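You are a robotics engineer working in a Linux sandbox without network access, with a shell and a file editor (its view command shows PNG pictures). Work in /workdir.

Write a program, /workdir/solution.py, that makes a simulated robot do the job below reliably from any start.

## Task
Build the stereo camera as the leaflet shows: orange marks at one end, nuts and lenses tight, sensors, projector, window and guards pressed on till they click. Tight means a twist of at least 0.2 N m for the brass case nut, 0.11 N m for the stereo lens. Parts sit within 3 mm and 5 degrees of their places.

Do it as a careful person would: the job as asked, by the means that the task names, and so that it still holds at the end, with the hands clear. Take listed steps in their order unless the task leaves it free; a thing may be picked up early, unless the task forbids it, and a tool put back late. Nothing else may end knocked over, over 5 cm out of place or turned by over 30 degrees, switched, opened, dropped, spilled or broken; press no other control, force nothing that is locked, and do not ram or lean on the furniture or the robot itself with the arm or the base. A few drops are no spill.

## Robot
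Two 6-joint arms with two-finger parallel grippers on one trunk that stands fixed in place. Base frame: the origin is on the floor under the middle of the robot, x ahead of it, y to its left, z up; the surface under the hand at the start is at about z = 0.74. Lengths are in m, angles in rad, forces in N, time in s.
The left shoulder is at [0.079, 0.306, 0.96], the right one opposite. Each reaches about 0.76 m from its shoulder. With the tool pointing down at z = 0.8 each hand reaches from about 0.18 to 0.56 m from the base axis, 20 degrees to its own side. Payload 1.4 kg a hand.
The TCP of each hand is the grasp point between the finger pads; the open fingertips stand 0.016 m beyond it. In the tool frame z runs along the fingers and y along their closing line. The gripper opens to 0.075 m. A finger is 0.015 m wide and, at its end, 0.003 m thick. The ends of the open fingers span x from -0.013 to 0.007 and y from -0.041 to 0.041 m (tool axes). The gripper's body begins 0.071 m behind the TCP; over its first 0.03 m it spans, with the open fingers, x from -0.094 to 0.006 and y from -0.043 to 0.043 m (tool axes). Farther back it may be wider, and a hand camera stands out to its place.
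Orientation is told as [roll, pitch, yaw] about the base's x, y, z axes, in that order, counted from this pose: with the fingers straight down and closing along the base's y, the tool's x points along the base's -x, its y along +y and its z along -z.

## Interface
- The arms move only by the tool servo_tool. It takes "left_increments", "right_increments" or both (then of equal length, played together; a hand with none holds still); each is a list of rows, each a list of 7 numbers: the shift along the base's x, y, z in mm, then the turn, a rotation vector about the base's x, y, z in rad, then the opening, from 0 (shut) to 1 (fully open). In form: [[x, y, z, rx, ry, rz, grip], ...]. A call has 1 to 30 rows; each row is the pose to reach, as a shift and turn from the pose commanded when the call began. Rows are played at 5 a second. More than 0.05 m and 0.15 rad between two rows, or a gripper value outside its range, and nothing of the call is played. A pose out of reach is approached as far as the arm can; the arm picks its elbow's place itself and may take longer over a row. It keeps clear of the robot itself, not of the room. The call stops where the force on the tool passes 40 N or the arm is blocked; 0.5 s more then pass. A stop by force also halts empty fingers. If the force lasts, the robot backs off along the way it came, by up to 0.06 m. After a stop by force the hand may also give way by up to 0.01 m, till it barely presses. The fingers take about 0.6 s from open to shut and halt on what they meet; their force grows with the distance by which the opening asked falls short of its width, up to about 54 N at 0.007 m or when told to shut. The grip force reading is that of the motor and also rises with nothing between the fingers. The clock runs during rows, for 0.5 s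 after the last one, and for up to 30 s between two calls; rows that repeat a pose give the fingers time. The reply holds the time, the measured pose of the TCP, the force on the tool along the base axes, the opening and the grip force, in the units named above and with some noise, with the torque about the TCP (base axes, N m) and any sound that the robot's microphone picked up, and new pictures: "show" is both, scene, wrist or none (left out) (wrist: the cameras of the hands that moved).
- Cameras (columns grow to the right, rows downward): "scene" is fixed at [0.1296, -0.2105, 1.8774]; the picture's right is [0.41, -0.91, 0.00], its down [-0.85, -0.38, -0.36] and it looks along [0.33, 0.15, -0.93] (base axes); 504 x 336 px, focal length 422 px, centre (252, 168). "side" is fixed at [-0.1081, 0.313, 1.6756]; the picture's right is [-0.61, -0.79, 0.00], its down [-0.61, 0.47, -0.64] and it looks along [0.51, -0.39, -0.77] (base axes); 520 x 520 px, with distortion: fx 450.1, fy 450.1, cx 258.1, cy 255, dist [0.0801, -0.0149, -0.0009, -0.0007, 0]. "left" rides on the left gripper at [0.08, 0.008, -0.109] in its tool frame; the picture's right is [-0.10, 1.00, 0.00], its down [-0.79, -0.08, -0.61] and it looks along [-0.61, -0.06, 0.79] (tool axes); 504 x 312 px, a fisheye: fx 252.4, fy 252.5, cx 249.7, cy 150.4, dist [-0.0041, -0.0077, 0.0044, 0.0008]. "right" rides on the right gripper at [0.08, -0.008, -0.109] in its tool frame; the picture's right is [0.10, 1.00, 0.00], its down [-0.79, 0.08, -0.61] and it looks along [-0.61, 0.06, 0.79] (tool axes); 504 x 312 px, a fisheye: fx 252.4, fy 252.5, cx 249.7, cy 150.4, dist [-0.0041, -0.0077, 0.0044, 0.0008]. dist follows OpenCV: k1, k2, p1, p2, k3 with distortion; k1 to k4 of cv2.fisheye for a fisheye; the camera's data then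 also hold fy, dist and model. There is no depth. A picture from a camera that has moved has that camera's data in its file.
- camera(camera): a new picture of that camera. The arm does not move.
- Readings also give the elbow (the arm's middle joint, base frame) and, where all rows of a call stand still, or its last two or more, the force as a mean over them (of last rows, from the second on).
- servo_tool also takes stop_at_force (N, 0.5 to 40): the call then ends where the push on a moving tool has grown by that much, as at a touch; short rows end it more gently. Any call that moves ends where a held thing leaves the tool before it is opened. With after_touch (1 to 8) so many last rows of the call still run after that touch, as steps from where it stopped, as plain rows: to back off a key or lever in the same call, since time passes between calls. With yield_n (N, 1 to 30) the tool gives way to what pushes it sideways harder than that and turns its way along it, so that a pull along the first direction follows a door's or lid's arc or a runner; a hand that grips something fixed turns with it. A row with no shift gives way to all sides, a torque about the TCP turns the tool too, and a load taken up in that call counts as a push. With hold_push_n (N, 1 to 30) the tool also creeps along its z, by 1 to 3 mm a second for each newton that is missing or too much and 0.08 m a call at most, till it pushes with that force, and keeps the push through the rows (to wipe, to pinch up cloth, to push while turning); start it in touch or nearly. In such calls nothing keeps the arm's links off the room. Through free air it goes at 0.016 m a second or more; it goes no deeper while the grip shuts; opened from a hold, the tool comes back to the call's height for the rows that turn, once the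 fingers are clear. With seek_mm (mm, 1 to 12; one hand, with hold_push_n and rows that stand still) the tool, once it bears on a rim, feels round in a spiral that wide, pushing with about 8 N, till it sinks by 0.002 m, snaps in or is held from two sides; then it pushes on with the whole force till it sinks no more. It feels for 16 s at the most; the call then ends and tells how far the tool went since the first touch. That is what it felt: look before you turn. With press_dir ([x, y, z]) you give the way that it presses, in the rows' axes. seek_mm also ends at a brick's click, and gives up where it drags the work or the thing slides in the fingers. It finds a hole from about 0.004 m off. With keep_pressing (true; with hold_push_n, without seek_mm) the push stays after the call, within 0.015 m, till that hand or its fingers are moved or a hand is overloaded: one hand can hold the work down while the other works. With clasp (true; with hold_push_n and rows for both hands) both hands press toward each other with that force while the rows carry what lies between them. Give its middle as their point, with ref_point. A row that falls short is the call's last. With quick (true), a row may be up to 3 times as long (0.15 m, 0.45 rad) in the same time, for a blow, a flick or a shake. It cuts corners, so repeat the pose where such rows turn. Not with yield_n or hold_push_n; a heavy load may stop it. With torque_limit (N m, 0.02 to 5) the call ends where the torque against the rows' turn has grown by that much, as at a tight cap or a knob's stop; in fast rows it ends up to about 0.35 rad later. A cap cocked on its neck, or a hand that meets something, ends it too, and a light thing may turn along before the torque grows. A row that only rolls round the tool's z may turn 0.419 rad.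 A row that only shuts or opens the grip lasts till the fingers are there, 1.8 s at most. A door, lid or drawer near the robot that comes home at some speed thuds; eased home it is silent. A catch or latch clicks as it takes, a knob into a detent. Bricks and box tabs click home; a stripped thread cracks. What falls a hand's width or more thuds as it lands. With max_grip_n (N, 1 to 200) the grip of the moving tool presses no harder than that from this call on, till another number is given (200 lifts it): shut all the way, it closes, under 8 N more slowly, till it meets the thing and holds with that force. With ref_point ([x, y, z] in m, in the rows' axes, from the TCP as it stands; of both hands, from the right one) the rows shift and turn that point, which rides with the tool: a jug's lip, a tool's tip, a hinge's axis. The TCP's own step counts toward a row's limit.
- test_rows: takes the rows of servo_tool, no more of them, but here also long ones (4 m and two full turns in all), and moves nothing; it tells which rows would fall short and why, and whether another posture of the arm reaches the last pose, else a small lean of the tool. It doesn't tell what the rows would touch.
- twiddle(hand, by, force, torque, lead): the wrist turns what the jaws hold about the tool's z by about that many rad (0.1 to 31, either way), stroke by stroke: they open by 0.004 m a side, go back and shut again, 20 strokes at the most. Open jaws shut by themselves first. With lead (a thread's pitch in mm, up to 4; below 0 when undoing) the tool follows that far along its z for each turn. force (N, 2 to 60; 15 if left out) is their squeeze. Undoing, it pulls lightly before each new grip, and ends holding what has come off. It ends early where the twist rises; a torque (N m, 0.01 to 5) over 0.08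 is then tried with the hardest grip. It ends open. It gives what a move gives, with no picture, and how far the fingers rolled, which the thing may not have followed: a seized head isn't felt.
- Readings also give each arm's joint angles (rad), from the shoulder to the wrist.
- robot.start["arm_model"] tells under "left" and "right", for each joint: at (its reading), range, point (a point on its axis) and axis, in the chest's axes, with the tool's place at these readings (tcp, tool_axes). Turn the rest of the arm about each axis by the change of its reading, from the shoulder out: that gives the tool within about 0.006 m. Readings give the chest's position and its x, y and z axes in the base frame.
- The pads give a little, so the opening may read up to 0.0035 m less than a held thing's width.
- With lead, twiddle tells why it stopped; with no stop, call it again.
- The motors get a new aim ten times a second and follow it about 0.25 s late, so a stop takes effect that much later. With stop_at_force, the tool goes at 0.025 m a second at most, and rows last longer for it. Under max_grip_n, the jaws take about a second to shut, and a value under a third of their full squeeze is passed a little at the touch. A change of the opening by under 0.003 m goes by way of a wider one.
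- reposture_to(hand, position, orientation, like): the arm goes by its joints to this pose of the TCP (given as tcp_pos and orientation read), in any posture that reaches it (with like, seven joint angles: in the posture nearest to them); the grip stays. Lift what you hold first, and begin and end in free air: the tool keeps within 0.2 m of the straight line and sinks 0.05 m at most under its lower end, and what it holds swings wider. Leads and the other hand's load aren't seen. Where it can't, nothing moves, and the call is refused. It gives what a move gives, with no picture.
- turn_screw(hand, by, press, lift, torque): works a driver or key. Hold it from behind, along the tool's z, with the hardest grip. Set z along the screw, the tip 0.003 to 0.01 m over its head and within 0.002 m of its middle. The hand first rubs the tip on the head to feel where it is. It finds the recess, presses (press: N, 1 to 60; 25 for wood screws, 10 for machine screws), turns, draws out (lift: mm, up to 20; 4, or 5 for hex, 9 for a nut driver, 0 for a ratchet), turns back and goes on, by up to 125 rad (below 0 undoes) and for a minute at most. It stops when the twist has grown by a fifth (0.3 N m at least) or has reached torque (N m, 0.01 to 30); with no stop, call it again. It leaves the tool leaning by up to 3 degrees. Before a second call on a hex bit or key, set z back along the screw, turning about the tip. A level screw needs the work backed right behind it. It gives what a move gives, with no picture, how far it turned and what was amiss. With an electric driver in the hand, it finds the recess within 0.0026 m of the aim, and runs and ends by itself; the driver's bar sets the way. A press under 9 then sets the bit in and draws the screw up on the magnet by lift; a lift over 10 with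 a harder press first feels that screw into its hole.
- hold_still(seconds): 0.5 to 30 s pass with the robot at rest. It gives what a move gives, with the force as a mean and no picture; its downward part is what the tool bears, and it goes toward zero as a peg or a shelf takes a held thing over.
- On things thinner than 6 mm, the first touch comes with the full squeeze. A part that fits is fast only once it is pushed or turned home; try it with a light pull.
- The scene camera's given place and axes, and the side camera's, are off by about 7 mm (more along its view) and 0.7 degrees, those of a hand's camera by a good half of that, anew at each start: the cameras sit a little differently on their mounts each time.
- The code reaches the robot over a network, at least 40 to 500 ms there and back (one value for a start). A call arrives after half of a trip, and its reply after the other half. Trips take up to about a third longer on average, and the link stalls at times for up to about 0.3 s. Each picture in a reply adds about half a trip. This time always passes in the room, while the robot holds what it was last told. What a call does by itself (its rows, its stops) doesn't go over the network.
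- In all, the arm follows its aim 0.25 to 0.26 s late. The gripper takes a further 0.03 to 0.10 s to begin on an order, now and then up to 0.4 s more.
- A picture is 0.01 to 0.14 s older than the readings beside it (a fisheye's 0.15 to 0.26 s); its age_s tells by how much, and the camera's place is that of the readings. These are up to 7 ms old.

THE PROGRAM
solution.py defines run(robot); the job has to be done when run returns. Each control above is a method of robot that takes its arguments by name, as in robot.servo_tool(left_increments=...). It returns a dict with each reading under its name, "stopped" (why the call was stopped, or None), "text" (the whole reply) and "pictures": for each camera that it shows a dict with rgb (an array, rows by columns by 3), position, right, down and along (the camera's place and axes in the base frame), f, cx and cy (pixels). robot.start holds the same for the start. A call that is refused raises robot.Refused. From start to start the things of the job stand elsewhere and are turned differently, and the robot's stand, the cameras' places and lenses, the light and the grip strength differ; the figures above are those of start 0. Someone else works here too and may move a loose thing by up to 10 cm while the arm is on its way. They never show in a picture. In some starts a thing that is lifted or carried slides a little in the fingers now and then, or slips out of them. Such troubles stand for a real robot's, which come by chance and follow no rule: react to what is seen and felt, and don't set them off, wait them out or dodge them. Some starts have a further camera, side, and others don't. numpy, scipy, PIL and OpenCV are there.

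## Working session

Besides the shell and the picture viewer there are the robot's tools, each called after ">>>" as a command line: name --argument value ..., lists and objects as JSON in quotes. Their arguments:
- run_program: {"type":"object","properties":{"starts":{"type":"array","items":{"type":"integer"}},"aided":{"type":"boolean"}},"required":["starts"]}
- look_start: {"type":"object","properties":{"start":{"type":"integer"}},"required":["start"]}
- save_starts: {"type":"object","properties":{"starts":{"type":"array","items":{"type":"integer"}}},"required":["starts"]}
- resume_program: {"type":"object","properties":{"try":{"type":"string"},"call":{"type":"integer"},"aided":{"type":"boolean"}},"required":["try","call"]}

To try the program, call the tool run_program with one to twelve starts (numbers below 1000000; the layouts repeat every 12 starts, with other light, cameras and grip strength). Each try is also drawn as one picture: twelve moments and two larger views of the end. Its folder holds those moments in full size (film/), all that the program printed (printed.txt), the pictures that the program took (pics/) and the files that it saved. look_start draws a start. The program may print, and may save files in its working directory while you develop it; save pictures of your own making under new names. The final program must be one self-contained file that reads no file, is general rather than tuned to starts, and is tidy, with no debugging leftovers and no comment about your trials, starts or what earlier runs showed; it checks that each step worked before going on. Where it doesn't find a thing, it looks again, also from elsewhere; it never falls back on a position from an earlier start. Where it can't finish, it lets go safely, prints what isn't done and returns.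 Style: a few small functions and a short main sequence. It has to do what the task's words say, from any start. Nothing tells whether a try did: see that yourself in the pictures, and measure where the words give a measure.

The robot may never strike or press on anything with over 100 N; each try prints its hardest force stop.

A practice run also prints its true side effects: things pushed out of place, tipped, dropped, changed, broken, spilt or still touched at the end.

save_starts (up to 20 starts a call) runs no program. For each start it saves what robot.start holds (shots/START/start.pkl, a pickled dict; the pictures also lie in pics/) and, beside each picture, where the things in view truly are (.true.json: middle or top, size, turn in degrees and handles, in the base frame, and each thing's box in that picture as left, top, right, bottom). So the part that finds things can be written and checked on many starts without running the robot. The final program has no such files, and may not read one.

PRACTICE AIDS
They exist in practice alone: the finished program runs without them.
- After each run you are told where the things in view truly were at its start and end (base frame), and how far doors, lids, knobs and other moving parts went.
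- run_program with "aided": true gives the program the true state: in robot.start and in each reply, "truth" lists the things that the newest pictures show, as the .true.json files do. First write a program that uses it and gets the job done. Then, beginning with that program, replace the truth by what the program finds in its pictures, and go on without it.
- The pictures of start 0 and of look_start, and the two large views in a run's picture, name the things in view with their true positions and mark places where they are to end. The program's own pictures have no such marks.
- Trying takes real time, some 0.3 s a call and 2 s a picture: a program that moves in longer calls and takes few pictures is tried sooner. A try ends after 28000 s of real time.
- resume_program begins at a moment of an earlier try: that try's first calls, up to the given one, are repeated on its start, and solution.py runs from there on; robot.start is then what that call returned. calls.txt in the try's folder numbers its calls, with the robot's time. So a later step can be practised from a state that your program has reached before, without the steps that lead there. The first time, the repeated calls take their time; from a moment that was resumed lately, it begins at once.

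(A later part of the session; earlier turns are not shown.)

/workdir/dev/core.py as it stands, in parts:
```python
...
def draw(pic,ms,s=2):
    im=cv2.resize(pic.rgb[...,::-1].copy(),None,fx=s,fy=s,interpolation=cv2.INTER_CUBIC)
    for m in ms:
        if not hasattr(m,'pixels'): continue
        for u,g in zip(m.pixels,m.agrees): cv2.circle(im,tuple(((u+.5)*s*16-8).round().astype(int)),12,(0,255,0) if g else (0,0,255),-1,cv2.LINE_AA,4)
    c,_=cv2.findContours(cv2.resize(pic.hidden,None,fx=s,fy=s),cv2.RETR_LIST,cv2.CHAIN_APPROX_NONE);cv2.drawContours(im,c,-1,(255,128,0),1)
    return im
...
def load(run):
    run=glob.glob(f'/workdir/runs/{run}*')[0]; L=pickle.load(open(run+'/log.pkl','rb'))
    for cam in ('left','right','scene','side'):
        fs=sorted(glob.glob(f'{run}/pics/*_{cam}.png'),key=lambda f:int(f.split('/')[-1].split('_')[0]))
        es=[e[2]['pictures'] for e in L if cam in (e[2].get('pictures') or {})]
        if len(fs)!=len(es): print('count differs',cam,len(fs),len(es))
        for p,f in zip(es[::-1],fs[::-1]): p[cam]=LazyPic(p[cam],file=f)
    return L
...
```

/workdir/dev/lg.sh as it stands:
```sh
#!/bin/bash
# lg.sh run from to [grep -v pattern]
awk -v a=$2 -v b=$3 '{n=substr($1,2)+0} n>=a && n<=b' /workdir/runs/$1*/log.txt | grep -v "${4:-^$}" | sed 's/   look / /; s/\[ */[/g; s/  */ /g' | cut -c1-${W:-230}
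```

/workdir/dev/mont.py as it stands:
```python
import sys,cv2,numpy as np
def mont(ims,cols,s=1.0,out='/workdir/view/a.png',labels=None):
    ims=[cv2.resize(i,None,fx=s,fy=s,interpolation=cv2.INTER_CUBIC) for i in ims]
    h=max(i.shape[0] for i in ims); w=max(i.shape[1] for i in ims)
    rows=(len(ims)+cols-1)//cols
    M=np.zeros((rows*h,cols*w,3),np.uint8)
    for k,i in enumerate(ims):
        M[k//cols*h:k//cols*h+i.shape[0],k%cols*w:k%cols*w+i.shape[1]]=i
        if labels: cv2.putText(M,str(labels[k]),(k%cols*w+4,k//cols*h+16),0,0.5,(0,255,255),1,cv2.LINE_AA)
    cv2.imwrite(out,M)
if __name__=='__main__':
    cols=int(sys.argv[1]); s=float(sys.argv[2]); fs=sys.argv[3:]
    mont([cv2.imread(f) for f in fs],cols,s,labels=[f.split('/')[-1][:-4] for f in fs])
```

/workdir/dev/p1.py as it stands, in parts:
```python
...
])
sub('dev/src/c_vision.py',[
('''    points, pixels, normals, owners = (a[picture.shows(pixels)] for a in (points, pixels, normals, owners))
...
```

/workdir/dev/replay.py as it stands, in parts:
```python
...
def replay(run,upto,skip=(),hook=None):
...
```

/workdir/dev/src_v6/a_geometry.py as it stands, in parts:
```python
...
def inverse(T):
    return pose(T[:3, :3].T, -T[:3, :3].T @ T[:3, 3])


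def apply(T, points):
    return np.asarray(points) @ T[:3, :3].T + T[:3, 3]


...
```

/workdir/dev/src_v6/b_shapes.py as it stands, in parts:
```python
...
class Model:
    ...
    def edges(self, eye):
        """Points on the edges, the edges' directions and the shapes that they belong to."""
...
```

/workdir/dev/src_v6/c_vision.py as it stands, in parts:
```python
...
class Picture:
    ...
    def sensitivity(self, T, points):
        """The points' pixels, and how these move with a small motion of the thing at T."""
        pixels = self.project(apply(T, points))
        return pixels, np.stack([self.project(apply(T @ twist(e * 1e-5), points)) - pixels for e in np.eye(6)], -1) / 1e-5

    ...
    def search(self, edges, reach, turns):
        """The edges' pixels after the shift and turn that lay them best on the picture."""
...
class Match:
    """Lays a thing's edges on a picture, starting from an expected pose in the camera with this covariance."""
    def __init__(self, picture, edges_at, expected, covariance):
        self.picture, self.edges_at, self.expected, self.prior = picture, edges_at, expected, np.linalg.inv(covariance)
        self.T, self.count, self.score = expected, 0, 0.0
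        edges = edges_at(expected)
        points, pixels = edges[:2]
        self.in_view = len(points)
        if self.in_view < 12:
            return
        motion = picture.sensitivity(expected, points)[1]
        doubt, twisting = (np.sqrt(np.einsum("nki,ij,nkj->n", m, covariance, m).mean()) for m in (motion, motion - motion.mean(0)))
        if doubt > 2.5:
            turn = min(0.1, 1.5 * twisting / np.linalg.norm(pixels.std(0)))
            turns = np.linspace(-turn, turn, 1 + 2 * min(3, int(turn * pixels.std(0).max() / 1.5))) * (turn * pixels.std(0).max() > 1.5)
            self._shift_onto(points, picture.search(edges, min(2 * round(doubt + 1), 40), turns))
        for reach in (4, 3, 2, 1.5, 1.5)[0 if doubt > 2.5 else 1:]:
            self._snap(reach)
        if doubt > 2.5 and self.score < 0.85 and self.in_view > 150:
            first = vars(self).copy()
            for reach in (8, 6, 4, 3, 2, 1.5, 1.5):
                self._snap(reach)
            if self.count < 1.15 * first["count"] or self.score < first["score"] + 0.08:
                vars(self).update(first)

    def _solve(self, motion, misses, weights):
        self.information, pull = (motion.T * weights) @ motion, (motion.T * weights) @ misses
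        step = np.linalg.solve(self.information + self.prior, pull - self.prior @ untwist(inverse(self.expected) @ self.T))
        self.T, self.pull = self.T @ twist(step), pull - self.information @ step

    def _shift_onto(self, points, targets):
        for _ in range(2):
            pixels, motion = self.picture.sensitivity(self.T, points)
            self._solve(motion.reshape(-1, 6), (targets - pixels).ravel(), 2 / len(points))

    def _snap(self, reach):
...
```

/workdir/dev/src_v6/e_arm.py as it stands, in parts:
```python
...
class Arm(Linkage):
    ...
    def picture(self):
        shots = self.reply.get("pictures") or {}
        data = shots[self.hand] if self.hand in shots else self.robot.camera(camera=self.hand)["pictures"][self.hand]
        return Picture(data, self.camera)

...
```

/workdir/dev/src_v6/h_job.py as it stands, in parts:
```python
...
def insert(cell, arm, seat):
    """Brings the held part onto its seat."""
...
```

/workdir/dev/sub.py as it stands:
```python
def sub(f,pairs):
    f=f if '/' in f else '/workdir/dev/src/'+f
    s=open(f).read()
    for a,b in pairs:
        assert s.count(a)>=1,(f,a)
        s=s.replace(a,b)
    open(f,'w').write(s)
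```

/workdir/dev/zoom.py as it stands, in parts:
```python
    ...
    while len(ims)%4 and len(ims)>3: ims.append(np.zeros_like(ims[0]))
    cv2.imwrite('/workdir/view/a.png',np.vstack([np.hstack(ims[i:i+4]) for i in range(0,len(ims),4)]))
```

```bash
cd /workdir; a=$(grep "PICK window" runs/025_start87/log.txt | head -1 | sed 's/#\([0-9]*\) .*/\1/'); W=210 dev/lg.sh 025_start87 $a $((a+75)) | cut -c1-210
```

```text
#671 1484s SCREWED 0.03 lens B[61.4 -0.1 47.2 y0.0 t0.3]T[62 0 47 y56 t0]
#671 1484s PICK window B[169.4 -185.2 0.2 y87.9 t0.0]T[169 -186 0 y31 t0] left merit 0.75 grip x0
#675 1500s scan_long l(0.286 -0.178 0.815 y-71 t21) lag[0.6 -1.6 6.9] F[2.6 -3.5 -0.3] Mz-0.05 w44.8 window B[169.4 -185.0 0.3 y87.9 t0.0]T[169 -185 0 y31 t0] pla82/73 she96/77 gua93/110 gua91/148 win79/61 nut1
#676 1502s straddle l(0.287 -0.184 0.792 y-71 t23) lag[-0.9 2.3 -5.2] F[-0.2 -0.4 1. ] Mz-0.03 w44.8 window B[169.5 -184.9 0.3 y87.1 t0.0]T[169 -185 0 y31 t0] pla83/71 she100/66 win74/67 nut100/66
#681 1508s straddle l(0.287 -0.180 0.761 y-72 t21) lag[-1.8 -1.5 -1. ] F[-1.4 1.9 -0.2] Mz0.03 w44.8 window B[169.5 -184.9 0.3 y87.2 t0.0]T[169 -185 0 y31 t0] pla88/67 she98/57 win78/80 nut90/26
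#683 1511s pick_up l(0.287 -0.180 0.796 y-72 t21) lag[-1.6 -2.1 6.1] F[-0.1 0. -1.3] Mz0.00 w26.4 window B[168.9 -184.1 35.3 y-33.0 t0.3]T[168 -185 35 y30 t0] pla82/73 she100/69 win*71/41 nut97/76
#683 1511s picked l(0.287 -0.180 0.796 y-72 t21) lag[-1.6 -2.1 6.1] F[-0.1 0. -1.3] Mz0.00 w26.4 window B[168.9 -184.1 35.3 y-33.0 t0.3]T[168 -185 35 y30 t0]
#684 1516s hover_over l(0.465 -0.011 0.859 y-39 t22) lag[0.7 0.2 1.3] F[-5.5 4.1 0.4] Mz-0.05 w26.4 window B[1.4 0.4 98.6 y-0.2 t0.8]T[1 0 97 y63 t0] pla95/104 she89/177 len97/130 len75/68 win*73/43 nut100/69
#686 1518s try_entry l(0.463 -0.010 0.810 y-39 t22) lag[0.7 -0.3 -1.4] F[-0.2 -0.5 1.2] Mz-0.06 w26.4 window B[0.2 -1.4 49.1 y0.0 t0.8]T[0 -1 49 y63 t1] pla79/82 she85/211 len86/131 len75/18 win*!54/31 nut91/59
#689 1523s try_entry l(0.464 -0.010 0.802 y-39 t21) lag[-6.2 5.3 -9.7] F[-0.2 -0.5 1.4] Mz0.01 w26.4 window B[-0.3 -0.5 41.5 y0.3 t0.5]T[0 0 41 y63 t0] pla80/87 she86/219 len82/126 win*70/39 nut88/64 nut100/50
#689 1523s entry True [0. 0.] 3
#690 1524s push_home l(0.464 -0.010 0.802 y-39 t22) lag[-12.2 8.7 -21. ] F[-3.2 0.6 6.1] Mz-0.01 w26.4 window B[-0.2 -0.3 41.3 y0.4 t0.5]T[0 0 41 y63 t0] pla82/88 she86/219 len81/125 win*69/38 nut92/70 nut100/5
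#691 1527s push_home l(0.464 -0.010 0.802 y-39 t22) lag[-21.1 14.4 -33.1] F[1.9 -1.8 8.8] Mz0.03 w26.4 window B[-0.1 -0.4 41.4 y0.3 t0.7]T[0 0 41 y63 t1] pla78/83 she85/217 len81/124 win*66/37 nut85/68 nut100/5
#692 1529s push_home l(0.464 -0.010 0.802 y-39 t22) lag[-32.3 23.6 -47.8] F[0.1 0.3 12.3] Mz-0.04 w26.4 window B[0.1 -0.5 41.4 y0.3 t0.7]T[0 0 41 y63 t1] pla75/80 she87/219 len82/127 win*67/37 nut85/68 nut98/52
#693 1531s push_home l(0.464 -0.010 0.802 y-39 t22) lag[-44.7 32.3 -61.6] F[-0.3 -0.4 15.3] Mz-0.03 w26.4 window B[-0.0 -0.6 41.3 y0.3 t0.6]T[0 0 41 y63 t1] pla80/86 she87/219 len83/128 win*69/38 nut91/70 nut10
#694 1533s push_home l(0.464 -0.010 0.802 y-39 t22) lag[-56.5 40.6 -74.4] F[-0.9 0.2 20. ] Mz-0.05 w26.4 window B[-0.1 -0.9 41.5 y0.4 t0.7]T[0 0 41 y63 t1] pla78/84 she85/216 len83/129 win*66/37 nut87/69 nut98/
#695 1537s home False 
#697 1539s try_entry l(0.465 -0.010 0.810 y-39 t22) lag[-0.9 -1.2 -1.1] F[0.2 -0.7 0.3] Mz-0.01 w26.4 window B[0.1 1.0 49.7 y0.5 t0.8]T[0 2 49 y63 t1] pla83/86 she83/203 len84/130 len60/18 win*!48/28 nut92/54 n
#705 1549s try_entry l(0.464 -0.010 0.802 y-39 t21) lag[-12. 4.5 -13.7] F[-0.7 1.9 3.4] Mz-0.04 w26.4 window B[-0.0 -0.6 41.3 y0.1 t0.4]T[0 0 41 y63 t0] pla87/94 she85/217 len81/125 win*64/35 nut88/64 nut100/47
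#705 1549s entry True [0. 0.] 4
#706 1551s push_home l(0.464 -0.010 0.802 y-39 t22) lag[-13.3 7.9 -21.3] F[1.2 -0.3 5.9] Mz-0.01 w26.4 window B[0.1 -0.5 41.3 y0.1 t0.2]T[0 0 41 y63 t0] pla82/88 she87/222 len83/128 win*64/36 nut89/66 nut100/50
#707 1553s push_home l(0.464 -0.010 0.802 y-39 t22) lag[-21.4 14.4 -32.7] F[-0.8 0.6 7.7] Mz-0.03 w26.4 window B[0.2 -0.5 41.3 y0.1 t0.5]T[0 0 41 y63 t1] pla85/91 she87/220 len82/126 win*71/39 nut92/70 nut100/5
#708 1555s push_home l(0.464 -0.010 0.802 y-39 t22) lag[-32.4 23.5 -47.9] F[-0.5 -0.3 12.6] Mz0.05 w26.4 window B[0.3 -0.8 41.5 y0.1 t0.6]T[0 0 41 y63 t1] pla77/82 she87/221 len82/126 win*69/38 nut87/66 nut100/
#709 1557s push_home l(0.464 -0.010 0.802 y-39 t22) lag[-44.3 32.2 -61.6] F[-1.2 0.5 14.4] Mz0.00 w26.4 window B[0.3 -0.8 41.4 y0.2 t0.6]T[0 0 41 y63 t1] pla79/85 she87/221 len82/126 win*66/37 nut87/67 nut98/50
#710 1559s push_home l(0.464 -0.010 0.802 y-39 t22) lag[-56.3 40.9 -74.4] F[1.5 -1.5 19.6] Mz0.00 w26.4 window B[0.2 -0.8 41.5 y0.2 t0.7]T[0 0 41 y63 t1] pla78/83 she87/221 len83/128 win*73/40 nut91/70 nut100/5
#711 1563s home False 
#711 1563s <#711 the window doesn't go onto its seat>
#711 1563s SET DOWN [0.385, -0.015] -105
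#712 1567s scan_long l(0.382 -0.005 0.815 y-54 t22) lag[-1. -4.2 4.8] F[1.7 -0.9 -0.7] Mz0.05 w26.4 window B[-4.7 -83.5 54.4 y-15.3 t0.6]T[-5 -83 54 y48 t1] pla69/59 she94/230 gua91/217 len78/116 win*57/32 nut9
#713 1571s set_down l(0.382 -0.007 0.780 y-55 t22) lag[-0.6 -2.7 -2.4] F[-0.1 0.1 1.2] Mz0.03 w26.4 window B[-2.8 -83.9 19.2 y-15.6 t0.6]T[-3 -84 19 y47 t1] pla74/93 she93/224 len58/80 win*71/41 nut89/54
#717 1577s set_down l(0.375 -0.001 0.808 y-55 t20) lag[1.5 -1.2 1.7] F[-0.1 -0.5 -1.1] Mz-0.01 w43.5 window B[-6.6 -88.0 0.3 y-15.6 t0.0]T[-7 -88 0 y47 t0] pla80/132 she93/285 len86/127 len81/46 win84/66 nut95/
#717 1577s PICK window B[-6.6 -88.0 0.3 y-15.6 t0.0]T[-7 -88 0 y47 t0] right merit 0.75 grip x0
#719 1587s scan_long r(0.378 -0.019 0.824 y45 t22) lag[0.4 3.6 -1.2] F[-1.2 -1.3 0.4] Mz-0.07 w43.6 window B[-6.7 -88.2 0.3 y-15.6 t0.0]T[-7 -88 0 y47 t0] pla76/111 she92/252 len94/90 len80/119 win99/70 nut66/6
#720 1591s straddle r(0.380 -0.016 0.789 y45 t22) lag[-1.6 1.9 -2.1] F[0.7 0.2 0.6] Mz0.00 w43.6 window B[-6.7 -88.3 0.3 y-15.6 t0.0]T[-7 -88 0 y47 t0] pla75/113 she93/234 len100/22 len72/109 win92/86 nut81/75 
#725 1596s straddle r(0.376 -0.013 0.764 y46 t22) lag[1.9 1. -2.4] F[0. 0.8 1.1] Mz0.00 w43.6 window B[-6.8 -88.3 0.3 y-15.6 t0.0]T[-7 -88 0 y47 t0] pla59/66 she94/132 len73/48 win75/77 nut86/24
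#727 1600s pick_up r(0.373 -0.016 0.797 y46 t21) lag[3. 3.6 6.6] F[-0.9 -0.2 -1. ] Mz-0.02 w26.8 window B[-4.8 -92.3 34.0 y14.7 t0.6]T[-5 -92 34 y48 t3] pla82/107 she94/223 len89/25 len72/109 win*63/38 nut97/86
#727 1600s picked r(0.373 -0.016 0.797 y46 t21) lag[3. 3.6 6.6] F[-0.9 -0.2 -1. ] Mz-0.02 w26.8 window B[-4.8 -92.3 34.0 y14.7 t0.6]T[-5 -92 34 y48 t3]
#728 1603s hover_over r(0.462 -0.017 0.863 y32 t22) lag[2.3 -0.2 -0.8] F[-2.7 -1.2 -0.2] Mz0.03 w26.8 window B[-1.6 -2.0 99.5 y0.6 t0.5]T[-1 -2 99 y34 t3] pla84/83 she96/235 len73/95 len89/135 win*89/54 nut98/8
#730 1606s try_entry r(0.463 -0.017 0.814 y31 t22) lag[1.6 -1. -2.2] F[0.4 0.5 0.8] Mz0.00 w26.8 window B[-1.7 -1.2 50.8 y0.5 t0.5]T[-1 -2 50 y34 t3] pla79/84 she95/228 len71/41 len82/125 win*70/44 nut98/95 nut
#737 1614s try_entry r(0.464 -0.019 0.806 y31 t22) lag[-5.3 -4.1 -9.9] F[-1.1 -0.5 1.4] Mz-0.01 w26.8 window B[0.6 0.4 42.7 y-0.2 t0.2]T[1 0 43 y33 t3] pla80/88 she96/235 len61/31 len80/121 win*89/54 nut99/97 n
#738 1616s try_entry r(0.464 -0.018 0.804 y24 t22) lag[-3.8 -3.8 -5.9] F[-1.4 -0.8 1.5] Mz0.07 w26.8 window B[0.3 0.6 40.9 y-6.7 t0.8]T[1 0 40 y27 t4] pla70/80 she94/258 len72/51 len74/112 win*95/57 nut94/91 nu
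#738 1616s entry True [0. 0.] 3
#739 1618s !! None heard: snap
#739 1618s push_home r(0.464 -0.018 0.803 y24 t22) lag[-13.3 -8.7 -17.9] F[1.5 0.7 4.3] Mz-0.03 w26.7 window B[0.3 1.1 39.6 y-6.5 t0.6]T[0 0 40 y27 t2] pla75/86 she93/250 len80/51 len80/121 win*95/41 nut98/96 n
#740 1619s home False click
#743 1624s is_seated r(0.461 -0.020 0.846 y24 t23) lag[2.1 0.9 5.4] F[-0.6 0.3 -1.1] Mz0.01 w31.6 window B[-0.1 0.1 39.8 y0.0 t0.0]T[0 0 40 y27 t0] pla90/86 she95/254 len78/93 len90/138 win95/82 nut99/90 nut94/
#743 1624s SEATED True window B[0.1 -0.1 39.7 y0.0 t0.0]T[0 0 40 y27 t0]
#743 1624s PICK guard B[294.6 -2.0 0.2 y83.9 t0.1]T[294 -2 0 y-50 t0] right merit 0.90 grip x0
#744 1628s scan_long r(0.468 -0.307 0.839 y-5 t22) lag[-0.9 -0.6 -0.5] F[0.1 0.5 1.3] Mz-0.05 w57.5 guard B[294.6 -2.0 0.2 y83.9 t0.1]T[294 -2 0 y-50 t0] pla99/150 she95/139 gua94/251 len100/52 nut93/84
#745 1632s straddle r(0.468 -0.309 0.820 y-5 t22) lag[-0.8 0.3 -2.3] F[-0.1 0.3 1.1] Mz-0.05 w57.5 guard B[294.6 -1.9 0.2 y83.9 t0.1]T[294 -2 0 y-50 t0] pla98/142 she94/119 gua90/241 len100/25 nut96/85
```

```bash
cd /workdir; W=250 dev/lg.sh 025_start88 500 545
```

```text
#501 1346s screw_down l(0.519 0.084 0.860 y50 t36) lag[0.3 -0.6 -1.3] F[-2.7 2.3 -0.6] Mz-0.03 w38.4 lens B[-62.7 -0.5 47.4 y0.0 t0.1]T[-62 0 47 y-95 t0] pla98/47 she94/150 len78/116 nut98/90
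#502 1348s straddle l(0.518 0.081 0.856 y50 t36) lag[0.5 -0.2 -0.2] F[-2.5 2.7 -0.7] Mz-0.01 w38.4 lens B[-62.8 -0.4 47.4 y0.0 t0.2]T[-62 0 47 y-95 t0] pla92/48 she95/159 len77/117 nut99/91
#506 1354s straddle l(0.518 0.081 0.820 y50 t36) lag[-0.8 0.6 -3.3] F[-0.6 1.6 0.7] Mz-0.02 w38.4 lens B[-62.7 -0.5 47.6 y0.0 t0.2]T[-62 0 47 y-95 t0] pla88/63 she88/227 len79/118 nut92/35
#508 1358s !! stopped in row 2 (left hand): the torque grew by the amount asked; the commanded pose is now the measured one stopped in row 2 (left hand): the torque grew by the amount asked; the commanded pose is now the measured one
#509 1359s SCREWED 0.06 lens B[-62.7 -0.5 47.6 y0.0 t0.2]T[-62 0 47 y-95 t0]
#509 1359s PICK lens B[279.8 -197.2 0.4 y89.9 t0.0]T[279 -197 0 y-44 t0] right merit 0.93 grip x0
#513 1372s scan_long r(0.318 -0.256 0.832 y9 t22) lag[-1.6 0.4 -2.2] F[2.5 -0.5 -0.4] Mz-0.02 w45.7 lens B[279.6 -197.1 0.4 y90.0 t0.0]T[279 -197 0 y-44 t0] pla97/115 she94/152 gua95/42 gua92/146 len88/110 len76/110 win87/83 nut91/58
#514 1374s straddle r(0.320 -0.253 0.813 y9 t22) lag[-3.5 -1. -4.2] F[-0.8 -0.9 2.2] Mz0.02 w45.7 lens B[279.7 -197.1 0.4 y92.4 t0.0]T[279 -197 0 y-44 t0] len84/120
#518 1380s straddle r(0.318 -0.254 0.773 y12 t22) lag[-4.4 -2.3 -4.7] F[0.3 -0.5 0.7] Mz-0.01 w45.7 lens B[279.7 -197.1 0.4 y91.7 t0.0]T[279 -197 0 y-44 t0] len87/142
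#520 1385s pick_up r(0.318 -0.254 0.812 y12 t22) lag[0.6 -0.7 0.8] F[-0.3 1. -2.2] Mz0.00 w28.3 lens B[279.2 -197.1 39.5 y-17.1 t0.8]T[279 -197 39 y-43 t1] len*92/79
#520 1385s picked r(0.318 -0.254 0.812 y12 t22) lag[0.6 -0.7 0.8] F[-0.3 1. -2.2] Mz0.00 w28.3 lens B[279.2 -197.1 39.5 y-17.1 t0.8]T[279 -197 39 y-43 t1]
#521 1388s !! stopped in row 10 (right hand): the held thing left the tool; the commanded pose is now the measured one stopped in row 10 (right hand): the held thing left the tool; the commanded pose is now the measured one
#521 1388s <#521 the lens slipped out of the fingers>
#521 1388s forget lens B[183.5 -105.4 84.0 y-9.2 t0.5]T? free_hands
#525 1400s scan_long l(0.498 0.202 0.952 y-22 t12) lag[2.1 0. -1.6] F[0. 0.9 0.5] Mz0.01 w74.5 pla97/210 she88/360 gua76/204 gua73/152 len96/107 win83/63 nut88/67 nut99/83
#526 1408s scan_long l(0.447 0.143 0.923 y69 t-8) lag[3.3 -2.2 -2.6] F[-2.9 0.7 -0.8] Mz-0.02 w74.5 pla99/101 she98/181 len97/103 nut71/41
#527 1416s scan_long l(0.399 0.296 0.948 y0 t-0) lag[1.3 1.4 2.2] F[3.3 -0.7 -0.1] Mz0.01 w74.5 pla98/196 she91/276 gua80/198 len95/117 win73/58 nut82/18 nut99/86
#528 1422s scan_long l(0.399 0.398 0.948 y-68 t-9) lag[0.8 1.8 2.1] F[2.1 0.7 0.2] Mz0.06 w74.5 pla90/122 she100/23
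#530 1433s scan_long r(0.501 -0.202 0.953 y22 t12) lag[-0.9 0.2 -2.5] F[-5. -0.8 -2. ] Mz-0.02 w74.9 pla98/225 she95/353 gua93/102 gua89/207 len95/105 nut94/47 nut97/75
#531 1441s scan_long r(0.449 -0.140 0.917 y-69 t-9) lag[1. 0.5 2.7] F[1.9 0.6 0.1] Mz0.06 w74.9 pla97/97 she100/224 gua84/164 gua71/94 nut85/64
#532 1448s scan_long r(0.401 -0.297 0.950 y-0 t-0) lag[-0.4 -1.5 0.2] F[0.9 0.9 0.6] Mz-0.02 w74.9 pla98/244 she98/399 gua92/230 len97/114 win100/57 nut91/49 nut98/80
#533 1455s scan_long r(0.400 -0.398 0.949 y69 t-9) lag[-0. -1.7 1.3] F[4.1 0.5 0.2] Mz-0.05 w74.9 gua86/177 gua89/104
#535 1466s scan_long l(0.250 0.301 0.949 y1 t-8) lag[1.2 -0.7 0.5] F[-1.6 0.3 -0.7] Mz-0.03 w74.5 pla98/81 she98/56 win83/67
#536 1472s scan_long l(0.398 0.298 0.951 y45 t-0) lag[1.2 1.6 -1.3] F[-2.8 -0.5 -0.8] Mz-0.04 w74.5 pla97/167 she90/260 len98/120 nut90/70
#537 1476s scan_long l(0.500 0.303 0.950 y46 t11) lag[-0.7 -1.4 -0.5] F[-3.5 0.2 -0.8] Mz-0.04 w74.5 
#538 1481s scan_long l(0.500 0.395 0.977 y46 t17) lag[0.5 3.3 2.9] F[3.5 -0.5 0.9] Mz0.04 w74.5 
#540 1488s scan_long r(0.249 -0.299 0.949 y-1 t-8) lag[2.7 -1.3 0.7] F[-1.1 -1.1 -0.8] Mz0.06 w74.9 pla96/99 she96/105 win99/71
#540 1488s admit lens B[248.6 -161.1 0.4 y90.6 t0.0]T[248 -161 0 y-43 t0] [0.359, -0.222] q0.92 s0.99
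#540 1488s PICK lens B[248.6 -161.1 0.4 y90.6 t0.0]T[248 -161 0 y-43 t0] right merit 0.93 grip x0
#541 1494s scan_long r(0.351 -0.222 0.830 y10 t22) lag[-0.1 -1.5 -0.1] F[-3.5 -1.3 0.2] Mz0.01 w46.0 lens B[248.4 -160.6 0.4 y88.9 t0.0]T[248 -161 0 y-43 t0] pla96/116 she94/151 gua84/132 gua87/200 len91/124 len84/119 win78/70 nut91/59
#542 1498s straddle r(0.353 -0.222 0.811 y9 t22) lag[0.2 -1. -2.3] F[0.4 -0.2 0.7] Mz0.02 w46.0 lens B[248.3 -160.6 0.4 y90.7 t0.0]T[248 -161 0 y-43 t0] gua88/114 len88/124
```

```bash
cd /workdir; cat > dev/t53.py <<'E'
import sys; sys.path.insert(0,'/workdir/dev')
from core import *
D=collections.defaultdict(list)
for run in sorted(glob.glob('/workdir/runs/02[15]*')):
    L=pickle.load(open(run+'/log.pkl','rb'))
    for i,(n,k,o,notes) in enumerate(L):
        if notes.get('where')=='pick_up':
            for kind,T,par in notes['things']:
                if par in SIDE: D[kind].append((apply(inverse(T)@notes['pose'],FINGER)[:,2].min()-GRIPS[kind][0].tips)*1000)
for k,v in D.items(): print(k,len(v),np.percentile(v,[0,10,50,90,100]))
E
python dev/t53.py; a=$(grep "PICK shell" runs/025_start84/log.txt | tail -1 | sed 's/#\([0-9]*\) .*/\1/'); W=210 dev/lg.sh 025_start84 $a $((a+32)) | cut -c1-210
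```

```text
board 38 [-3.2  -2.35 -0.66  0.7   5.43]
sensor 48 [-2.74 -2.01 -0.88  0.38  1.15]
projector 28 [-6.72 -3.83 -2.    0.06  3.14]
spacer 58 [-4.2  -2.28 -1.02  0.07  1.44]
shell 33 [-3.35 -1.87 -0.32 22.57 24.49]
nut 41 [-3.2  -1.59 -0.56  0.27  0.97]
lens 43 [-4.38 -1.65 -0.79 -0.01  1.78]
window 19 [-3.43 -3.1  -0.66  0.51  0.8 ]
guard 36 [-2.13 -1.33 -0.77  0.04  0.95]
#223 524s set_down r(0.533 -0.373 0.833 y-0 t27) lag[0.8 0.3 5.4] F[0.6 -0.2 -0.3] Mz0.00 w51.3 shell B[320.7 67.3 0.3 y179.3 t0.0]T[320 69 0 y179 t0] pla76/62 she95/528 gua93/140 spa94/63
#223 524s PICK shell B[320.7 67.3 0.3 y179.3 t0.0]T[320 69 0 y179 t0] right merit 0.84 grip x0
#224 530s scan_long r(0.543 -0.428 0.826 y-90 t15) lag[-1. -1.4 -1.6] F[-2.5 0.1 0. ] Mz0.04 w72.3 shell B[320.7 67.6 0.3 y179.3 t0.0]T[320 69 0 y179 t0] she98/351 gua87/233 len81/122
#225 532s straddle r(0.542 -0.429 0.810 y-90 t15) lag[-1.3 -0.9 -2.9] F[0.8 0.2 1.1] Mz0.01 w72.3 shell B[320.6 67.6 0.3 y179.3 t0.0]T[320 69 0 y179 t0] she97/367 gua84/226 len76/92
#228 537s straddle r(0.542 -0.430 0.767 y-90 t15) lag[-2.1 -1.4 -4.2] F[0.5 0.3 0.8] Mz0.02 w72.3 shell B[320.6 67.7 0.3 y179.3 t0.0]T[320 69 0 y179 t0] she93/398 gua86/160 len91/39
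#230 541s pick_up r(0.541 -0.430 0.800 y-91 t15) lag[5.8 -3.5 16.6] F[3. -0.2 -2.7] Mz0.01 w56.0 shell B[320.1 67.3 33.7 y179.2 t0.7]T[320 68 33 y179 t1] she*89/361 gua89/241 len80/92
#230 541s picked r(0.541 -0.430 0.800 y-91 t15) lag[5.8 -3.5 16.6] F[3. -0.2 -2.7] Mz0.01 w56.0 shell B[320.1 67.3 33.7 y179.2 t0.7]T[320 68 33 y179 t1]
#232 555s hover_over r(0.471 -0.120 0.854 y90 t15) lag[3.7 2.8 6.7] F[-2.4 -0.7 -2.5] Mz-0.03 w56.0 shell B[0.4 0.3 87.1 y-0.5 t0.3]T[0 1 86 y0 t0] she*88/351
#233 557s hover_over r(0.410 -0.119 0.848 y90 t15) lag[5.1 2.8 10.2] F[2.4 0.8 -3.9] Mz0.02 w56.0 shell B[-0.7 -60.9 81.0 y0.1 t0.6]T[-1 -60 80 y0 t0] pla95/73 she*88/351 boa79/46 pro95/98 sen78/36
#236 562s try_entry r(0.471 -0.117 0.807 y90 t15) lag[5.2 0.6 6. ] F[1.1 0.4 -2.3] Mz-0.04 w56.0 shell B[-2.7 0.5 40.6 y0.2 t0.3]T[-2 1 40 y0 t0] she*87/352 win!44/34 win!43/32
#240 567s try_entry r(0.470 -0.120 0.799 y90 t15) lag[-0.3 -1.5 1.5] F[0.8 0.4 -2.2] Mz-0.02 w56.0 shell B[0.6 -1.0 31.9 y0.1 t0.2]T[1 0 31 y0 t0] she*88/356 win!51/42 win!51/42
#240 567s entry True [0. 0.] 3
#242 571s push_home r(0.472 -0.122 0.784 y90 t15) lag[2.2 0.8 1.5] F[-0.4 0. -0.4] Mz0.00 w56.0 shell B[2.3 1.1 17.4 y0.0 t0.7]T[1 0 14 y0 t0] pla73/30 she*89/359 win80/70
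#243 573s push_home r(0.472 -0.121 0.784 y90 t15) lag[-4.9 -0.6 -8.4] F[0.7 0.3 3.1] Mz0.02 w56.0 shell B[2.1 1.0 17.1 y-0.0 t0.8]T[1 0 14 y0 t0] she*90/360 win80/69
#244 574s home False 
#248 584s view_from r(0.431 -0.152 0.889 y12 t11) lag[-1. -1.3 2.9] F[-3.1 -1.5 0.6] Mz0.01 w72.9 shell B[0.6 -0.6 14.3 y-0.0 t0.0]T[1 0 14 y0 t0] pla97/243 she97/557 win100/40
#248 584s SEATED True shell B[-0.0 -0.0 14.3 y0.0 t0.0]T[1 0 14 y0 t0]
#248 584s PICK nut B[-431.7 -11.9 0.0 y87.7 t0.0]T[-431 -11 0 y45 t0] left merit 0.84 grip x0
#250 591s scan_long l(0.450 0.320 0.820 y-1 t22) lag[-0.7 -1.6 -1.3] F[1.2 0.4 0.5] Mz0.03 w39.8 nut B[-431.6 -12.0 0.0 y87.8 t0.0]T[-431 -11 0 y45 t0] pla90/61 she98/40 nut89/87
#251 594s straddle l(0.451 0.321 0.786 y-1 t22) lag[-1.9 -3.9 -2.1] F[0.3 0.6 0.7] Mz-0.01 w39.8 nut B[-431.6 -11.9 0.0 y90.3 t0.0]T[-431 -11 0 y45 t0] nut100/105
#255 598s straddle l(0.450 0.316 0.761 y1 t22) lag[-0.7 -1. -1.5] F[-0.8 0.3 -0.3] Mz0.00 w39.8 nut B[-431.6 -11.9 0.0 y91.1 t0.0]T[-431 -11 0 y45 t0] nut91/97
```

```bash
cd /workdir; cat dev/sub.py; time python dev/replay.py 11 025_start91 025_start84 025_start85 025_start87 021_start79 018_start61 018_start63 018_start67 017_start48 017_start49 017_start50 017_start55
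```

```text
def sub(f,pairs):
    f=f if '/' in f else '/workdir/dev/src/'+f
    s=open(f).read()
    for a,b in pairs:
        assert s.count(a)>=1,(f,a)
        s=s.replace(a,b)
    open(f,'w').write(s)
025_start91 3l:96/96 4l:98/98 5l:95/99 6l:97/99 8r:0/0 9r:64/96 10r:0/0 | 2.3 5.7
025_start84 3l:93 4l:96 5l:99 6l:99 8r:92/98/100 10l:95/97/92 | 4.7 2.0
025_start85 3l:97/93 4l:97/95 5l:96/97 6l:96/96 8r:97/90 9r:93/98 10r:97/91 | 3.6 5.0
025_start87 3l:95 4l:97/98 5l:96/100 6l:97/95 8r:97/94 9r:95/100 10r:98/92 | 4.4 1.6
021_start79 3l:95 4l:97/99 5l:97/98 6l:95/98 8r:98/97 9r:96/98 10r:98/98 | 2.2 7.4
018_start61 3l:97/92 4l:96/95 5l:95/92 6l:96/95 8r:98/94 9r:98/97 10r:98/94 | 3.8 4.7
018_start63 3l:95 4l:97/96 5l:97/98 6l:97/97 8r:98/96 9r:97 10r:98/94 | 4.1 1.7
018_start67 3l:96 4l:97/99 5l:96/98 6l:97/96 8r:0/0 9r:96/98 10r:0/0 | 1.5 1.6
017_start48 3l:92/90 4l:93/93 5l:95/92 6l:95/89 8r:97/96 9r:96 10r:98/89 | 4.1 2.3
017_start49 3l:97/93 4l:97/96 5l:96/97 6l:95/95 8r:98/94 9r:98/98 10r:98/96 | 3.0 3.8
017_start50 3l:96/95 4l:97/90 5l:95/96 6l:95/97 8r:98/96/99 9r:96/94/94 10r:97/94/97 | 7.5 1.8
017_start55 3l:97 4l:97 5l:96 6l:95/98 8r:96/95 9r:57/97 10r:97/96 | 2.1 8.2
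real	1m46.353s
user	1m44.356s
sys	0m0.974s
```

```bash
cd /workdir; python - <<'E'
import sys; sys.path.insert(0,'dev')
from sub import sub
sub('c_vision.py',[('''        edges = edges_at(expected)
        points, pixels = edges[:2]
        self.in_view = len(points)
        if self.in_view < 12:
            return
        motion = picture.sensitivity(expected, points)[1]
        doubt, twisting = (np.sqrt(np.einsum("nki,ij,nkj->n", m, covariance, m).mean()) for m in (motion, motion - motion.mean(0)))
        if doubt > 2.5:
            turn = min(0.1, 1.5 * twisting / np.linalg.norm(pixels.std(0)))
            turns = np.linspace(-turn, turn, 1 + 2 * min(3, int(turn * pixels.std(0).max() / 1.5))) * (turn * pixels.std(0).max() > 1.5)
            self._shift_onto(points, picture.search(edges, min(2 * round(doubt + 1), 40), turns))
        for reach in (4, 3, 2, 1.5, 1.5)[0 if doubt > 2.5 else 1:]:
            self._snap(reach)
        if doubt > 2.5 and self.score < 0.85 and self.in_view > 150:
            first = vars(self).copy()
            for reach in (8, 6, 4, 3, 2, 1.5, 1.5):
                self._snap(reach)
            if self.count < 1.15 * first["count"] or self.score < first["score"] + 0.08:
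                vars(self).update(first)
''','''        edges = edges_at(expected)
        self.in_view = len(edges.points)
        if self.in_view < 12:
            return
        motion = picture.sensitivity(expected, edges.points)[1]
        self.doubt, twisting = (np.sqrt(np.einsum("nki,ij,nkj->n", m, covariance, m).mean()) for m in (motion, motion - motion.mean(0)))
        if self.doubt > 2.5:
            self._seek(edges, twisting)
        for reach in (4, 3, 2, 1.5, 1.5)[0 if self.doubt > 2.5 else 1:]:
            self._snap(reach)
        if self.doubt > 2.5 and self.score < 0.85 and self.in_view > 150:
            first = vars(self).copy()
            if self.doubt > 8 and self.count > 50:
                self._seek(edges_at(self.T), twisting)
            for reach in (8, 6, 4, 3, 2, 1.5, 1.5):
                self._snap(reach)
            if self.count < 1.15 * first["count"] or self.score < first["score"] + 0.08:
                vars(self).update(first)
'''),('''    def _shift_onto(self, points, targets):
        for _ in range(2):
            pixels, motion = self.picture.sensitivity(self.T, points)
            self._solve(motion.reshape(-1, 6), (targets - pixels).ravel(), 2 / len(points))
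''','''    def _seek(self, edges, twisting):
        size = edges.pixels.std(0)
        turn = min(0.1, 1.5 * twisting / np.linalg.norm(size))
        turns = np.linspace(-turn, turn, 1 + 2 * min(3, int(turn * size.max() / 1.5))) * (turn * size.max() > 1.5)
        targets = self.picture.search(edges, min(2 * round(self.doubt + 1), 40), turns)
        for _ in range(2):
            pixels, motion = self.picture.sensitivity(self.T, edges.points)
            self._solve(motion.reshape(-1, 6), (targets - pixels).ravel(), 2 / len(pixels))
''')])
E
time python dev/replay.py 11 025_start91 018_start67 017_start55
```

```text
025_start91 3l:96/96 4l:98/98 5l:95/99 6l:97/99 8r:96/96 9r:0/0 10r:0/0 | 1.8 11.8
018_start67 3l:96 4l:97/99 5l:96/98 6l:97/96 8r:96/96 9r:0/0 10r:0/0 | 1.6 11.1
017_start55 3l:97 4l:97 5l:96 6l:95/98 8r:97/95 9r:63/97 10r:97/97 | 2.2 8.3
real	0m27.329s
user	0m27.254s
sys	0m0.232s
```

```bash
cd /workdir; cat > dev/t54.py <<'E'
import sys; sys.path.insert(0,'/workdir/dev')
import core, replay
from core import *
MS=[]
old=Match.__init__
def init(m,*a): old(m,*a); MS.append(m)
Match.__init__=init
ims=[]
for i,cell,arm,f in replay.replay(sys.argv[1],11):
    if i>=8: print(i,[(round(m.score,2),m.count,round(m.doubt,1)) for m in MS],arm.joints); ims.append(draw(cell.picture,MS))
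    MS.clear()
cv2.imwrite('/workdir/view/a.png',np.hstack(ims[:2]))
E
python dev/t54.py 017_start55
```

```text
8 [(np.float64(0.97), np.int64(601), np.float64(59.0)), (np.float64(0.95), np.int64(192), np.float64(5.3)), (np.float64(0.34), np.int64(111), np.float64(7.9))] [0.56 0.98 0.58 1.26 1.69 0.35]
9 [(np.float64(0.63), np.int64(299), np.float64(7.1)), (np.float64(0.97), np.int64(244), np.float64(3.4))] [ 0.55  0.6   1.31  0.81  1.56 -0.01]
10 [(np.float64(0.97), np.int64(699), np.float64(5.2)), (np.float64(0.97), np.int64(240), np.float64(3.9))] [0.59 1.09 0.61 0.97 1.73 0.4 ]
```

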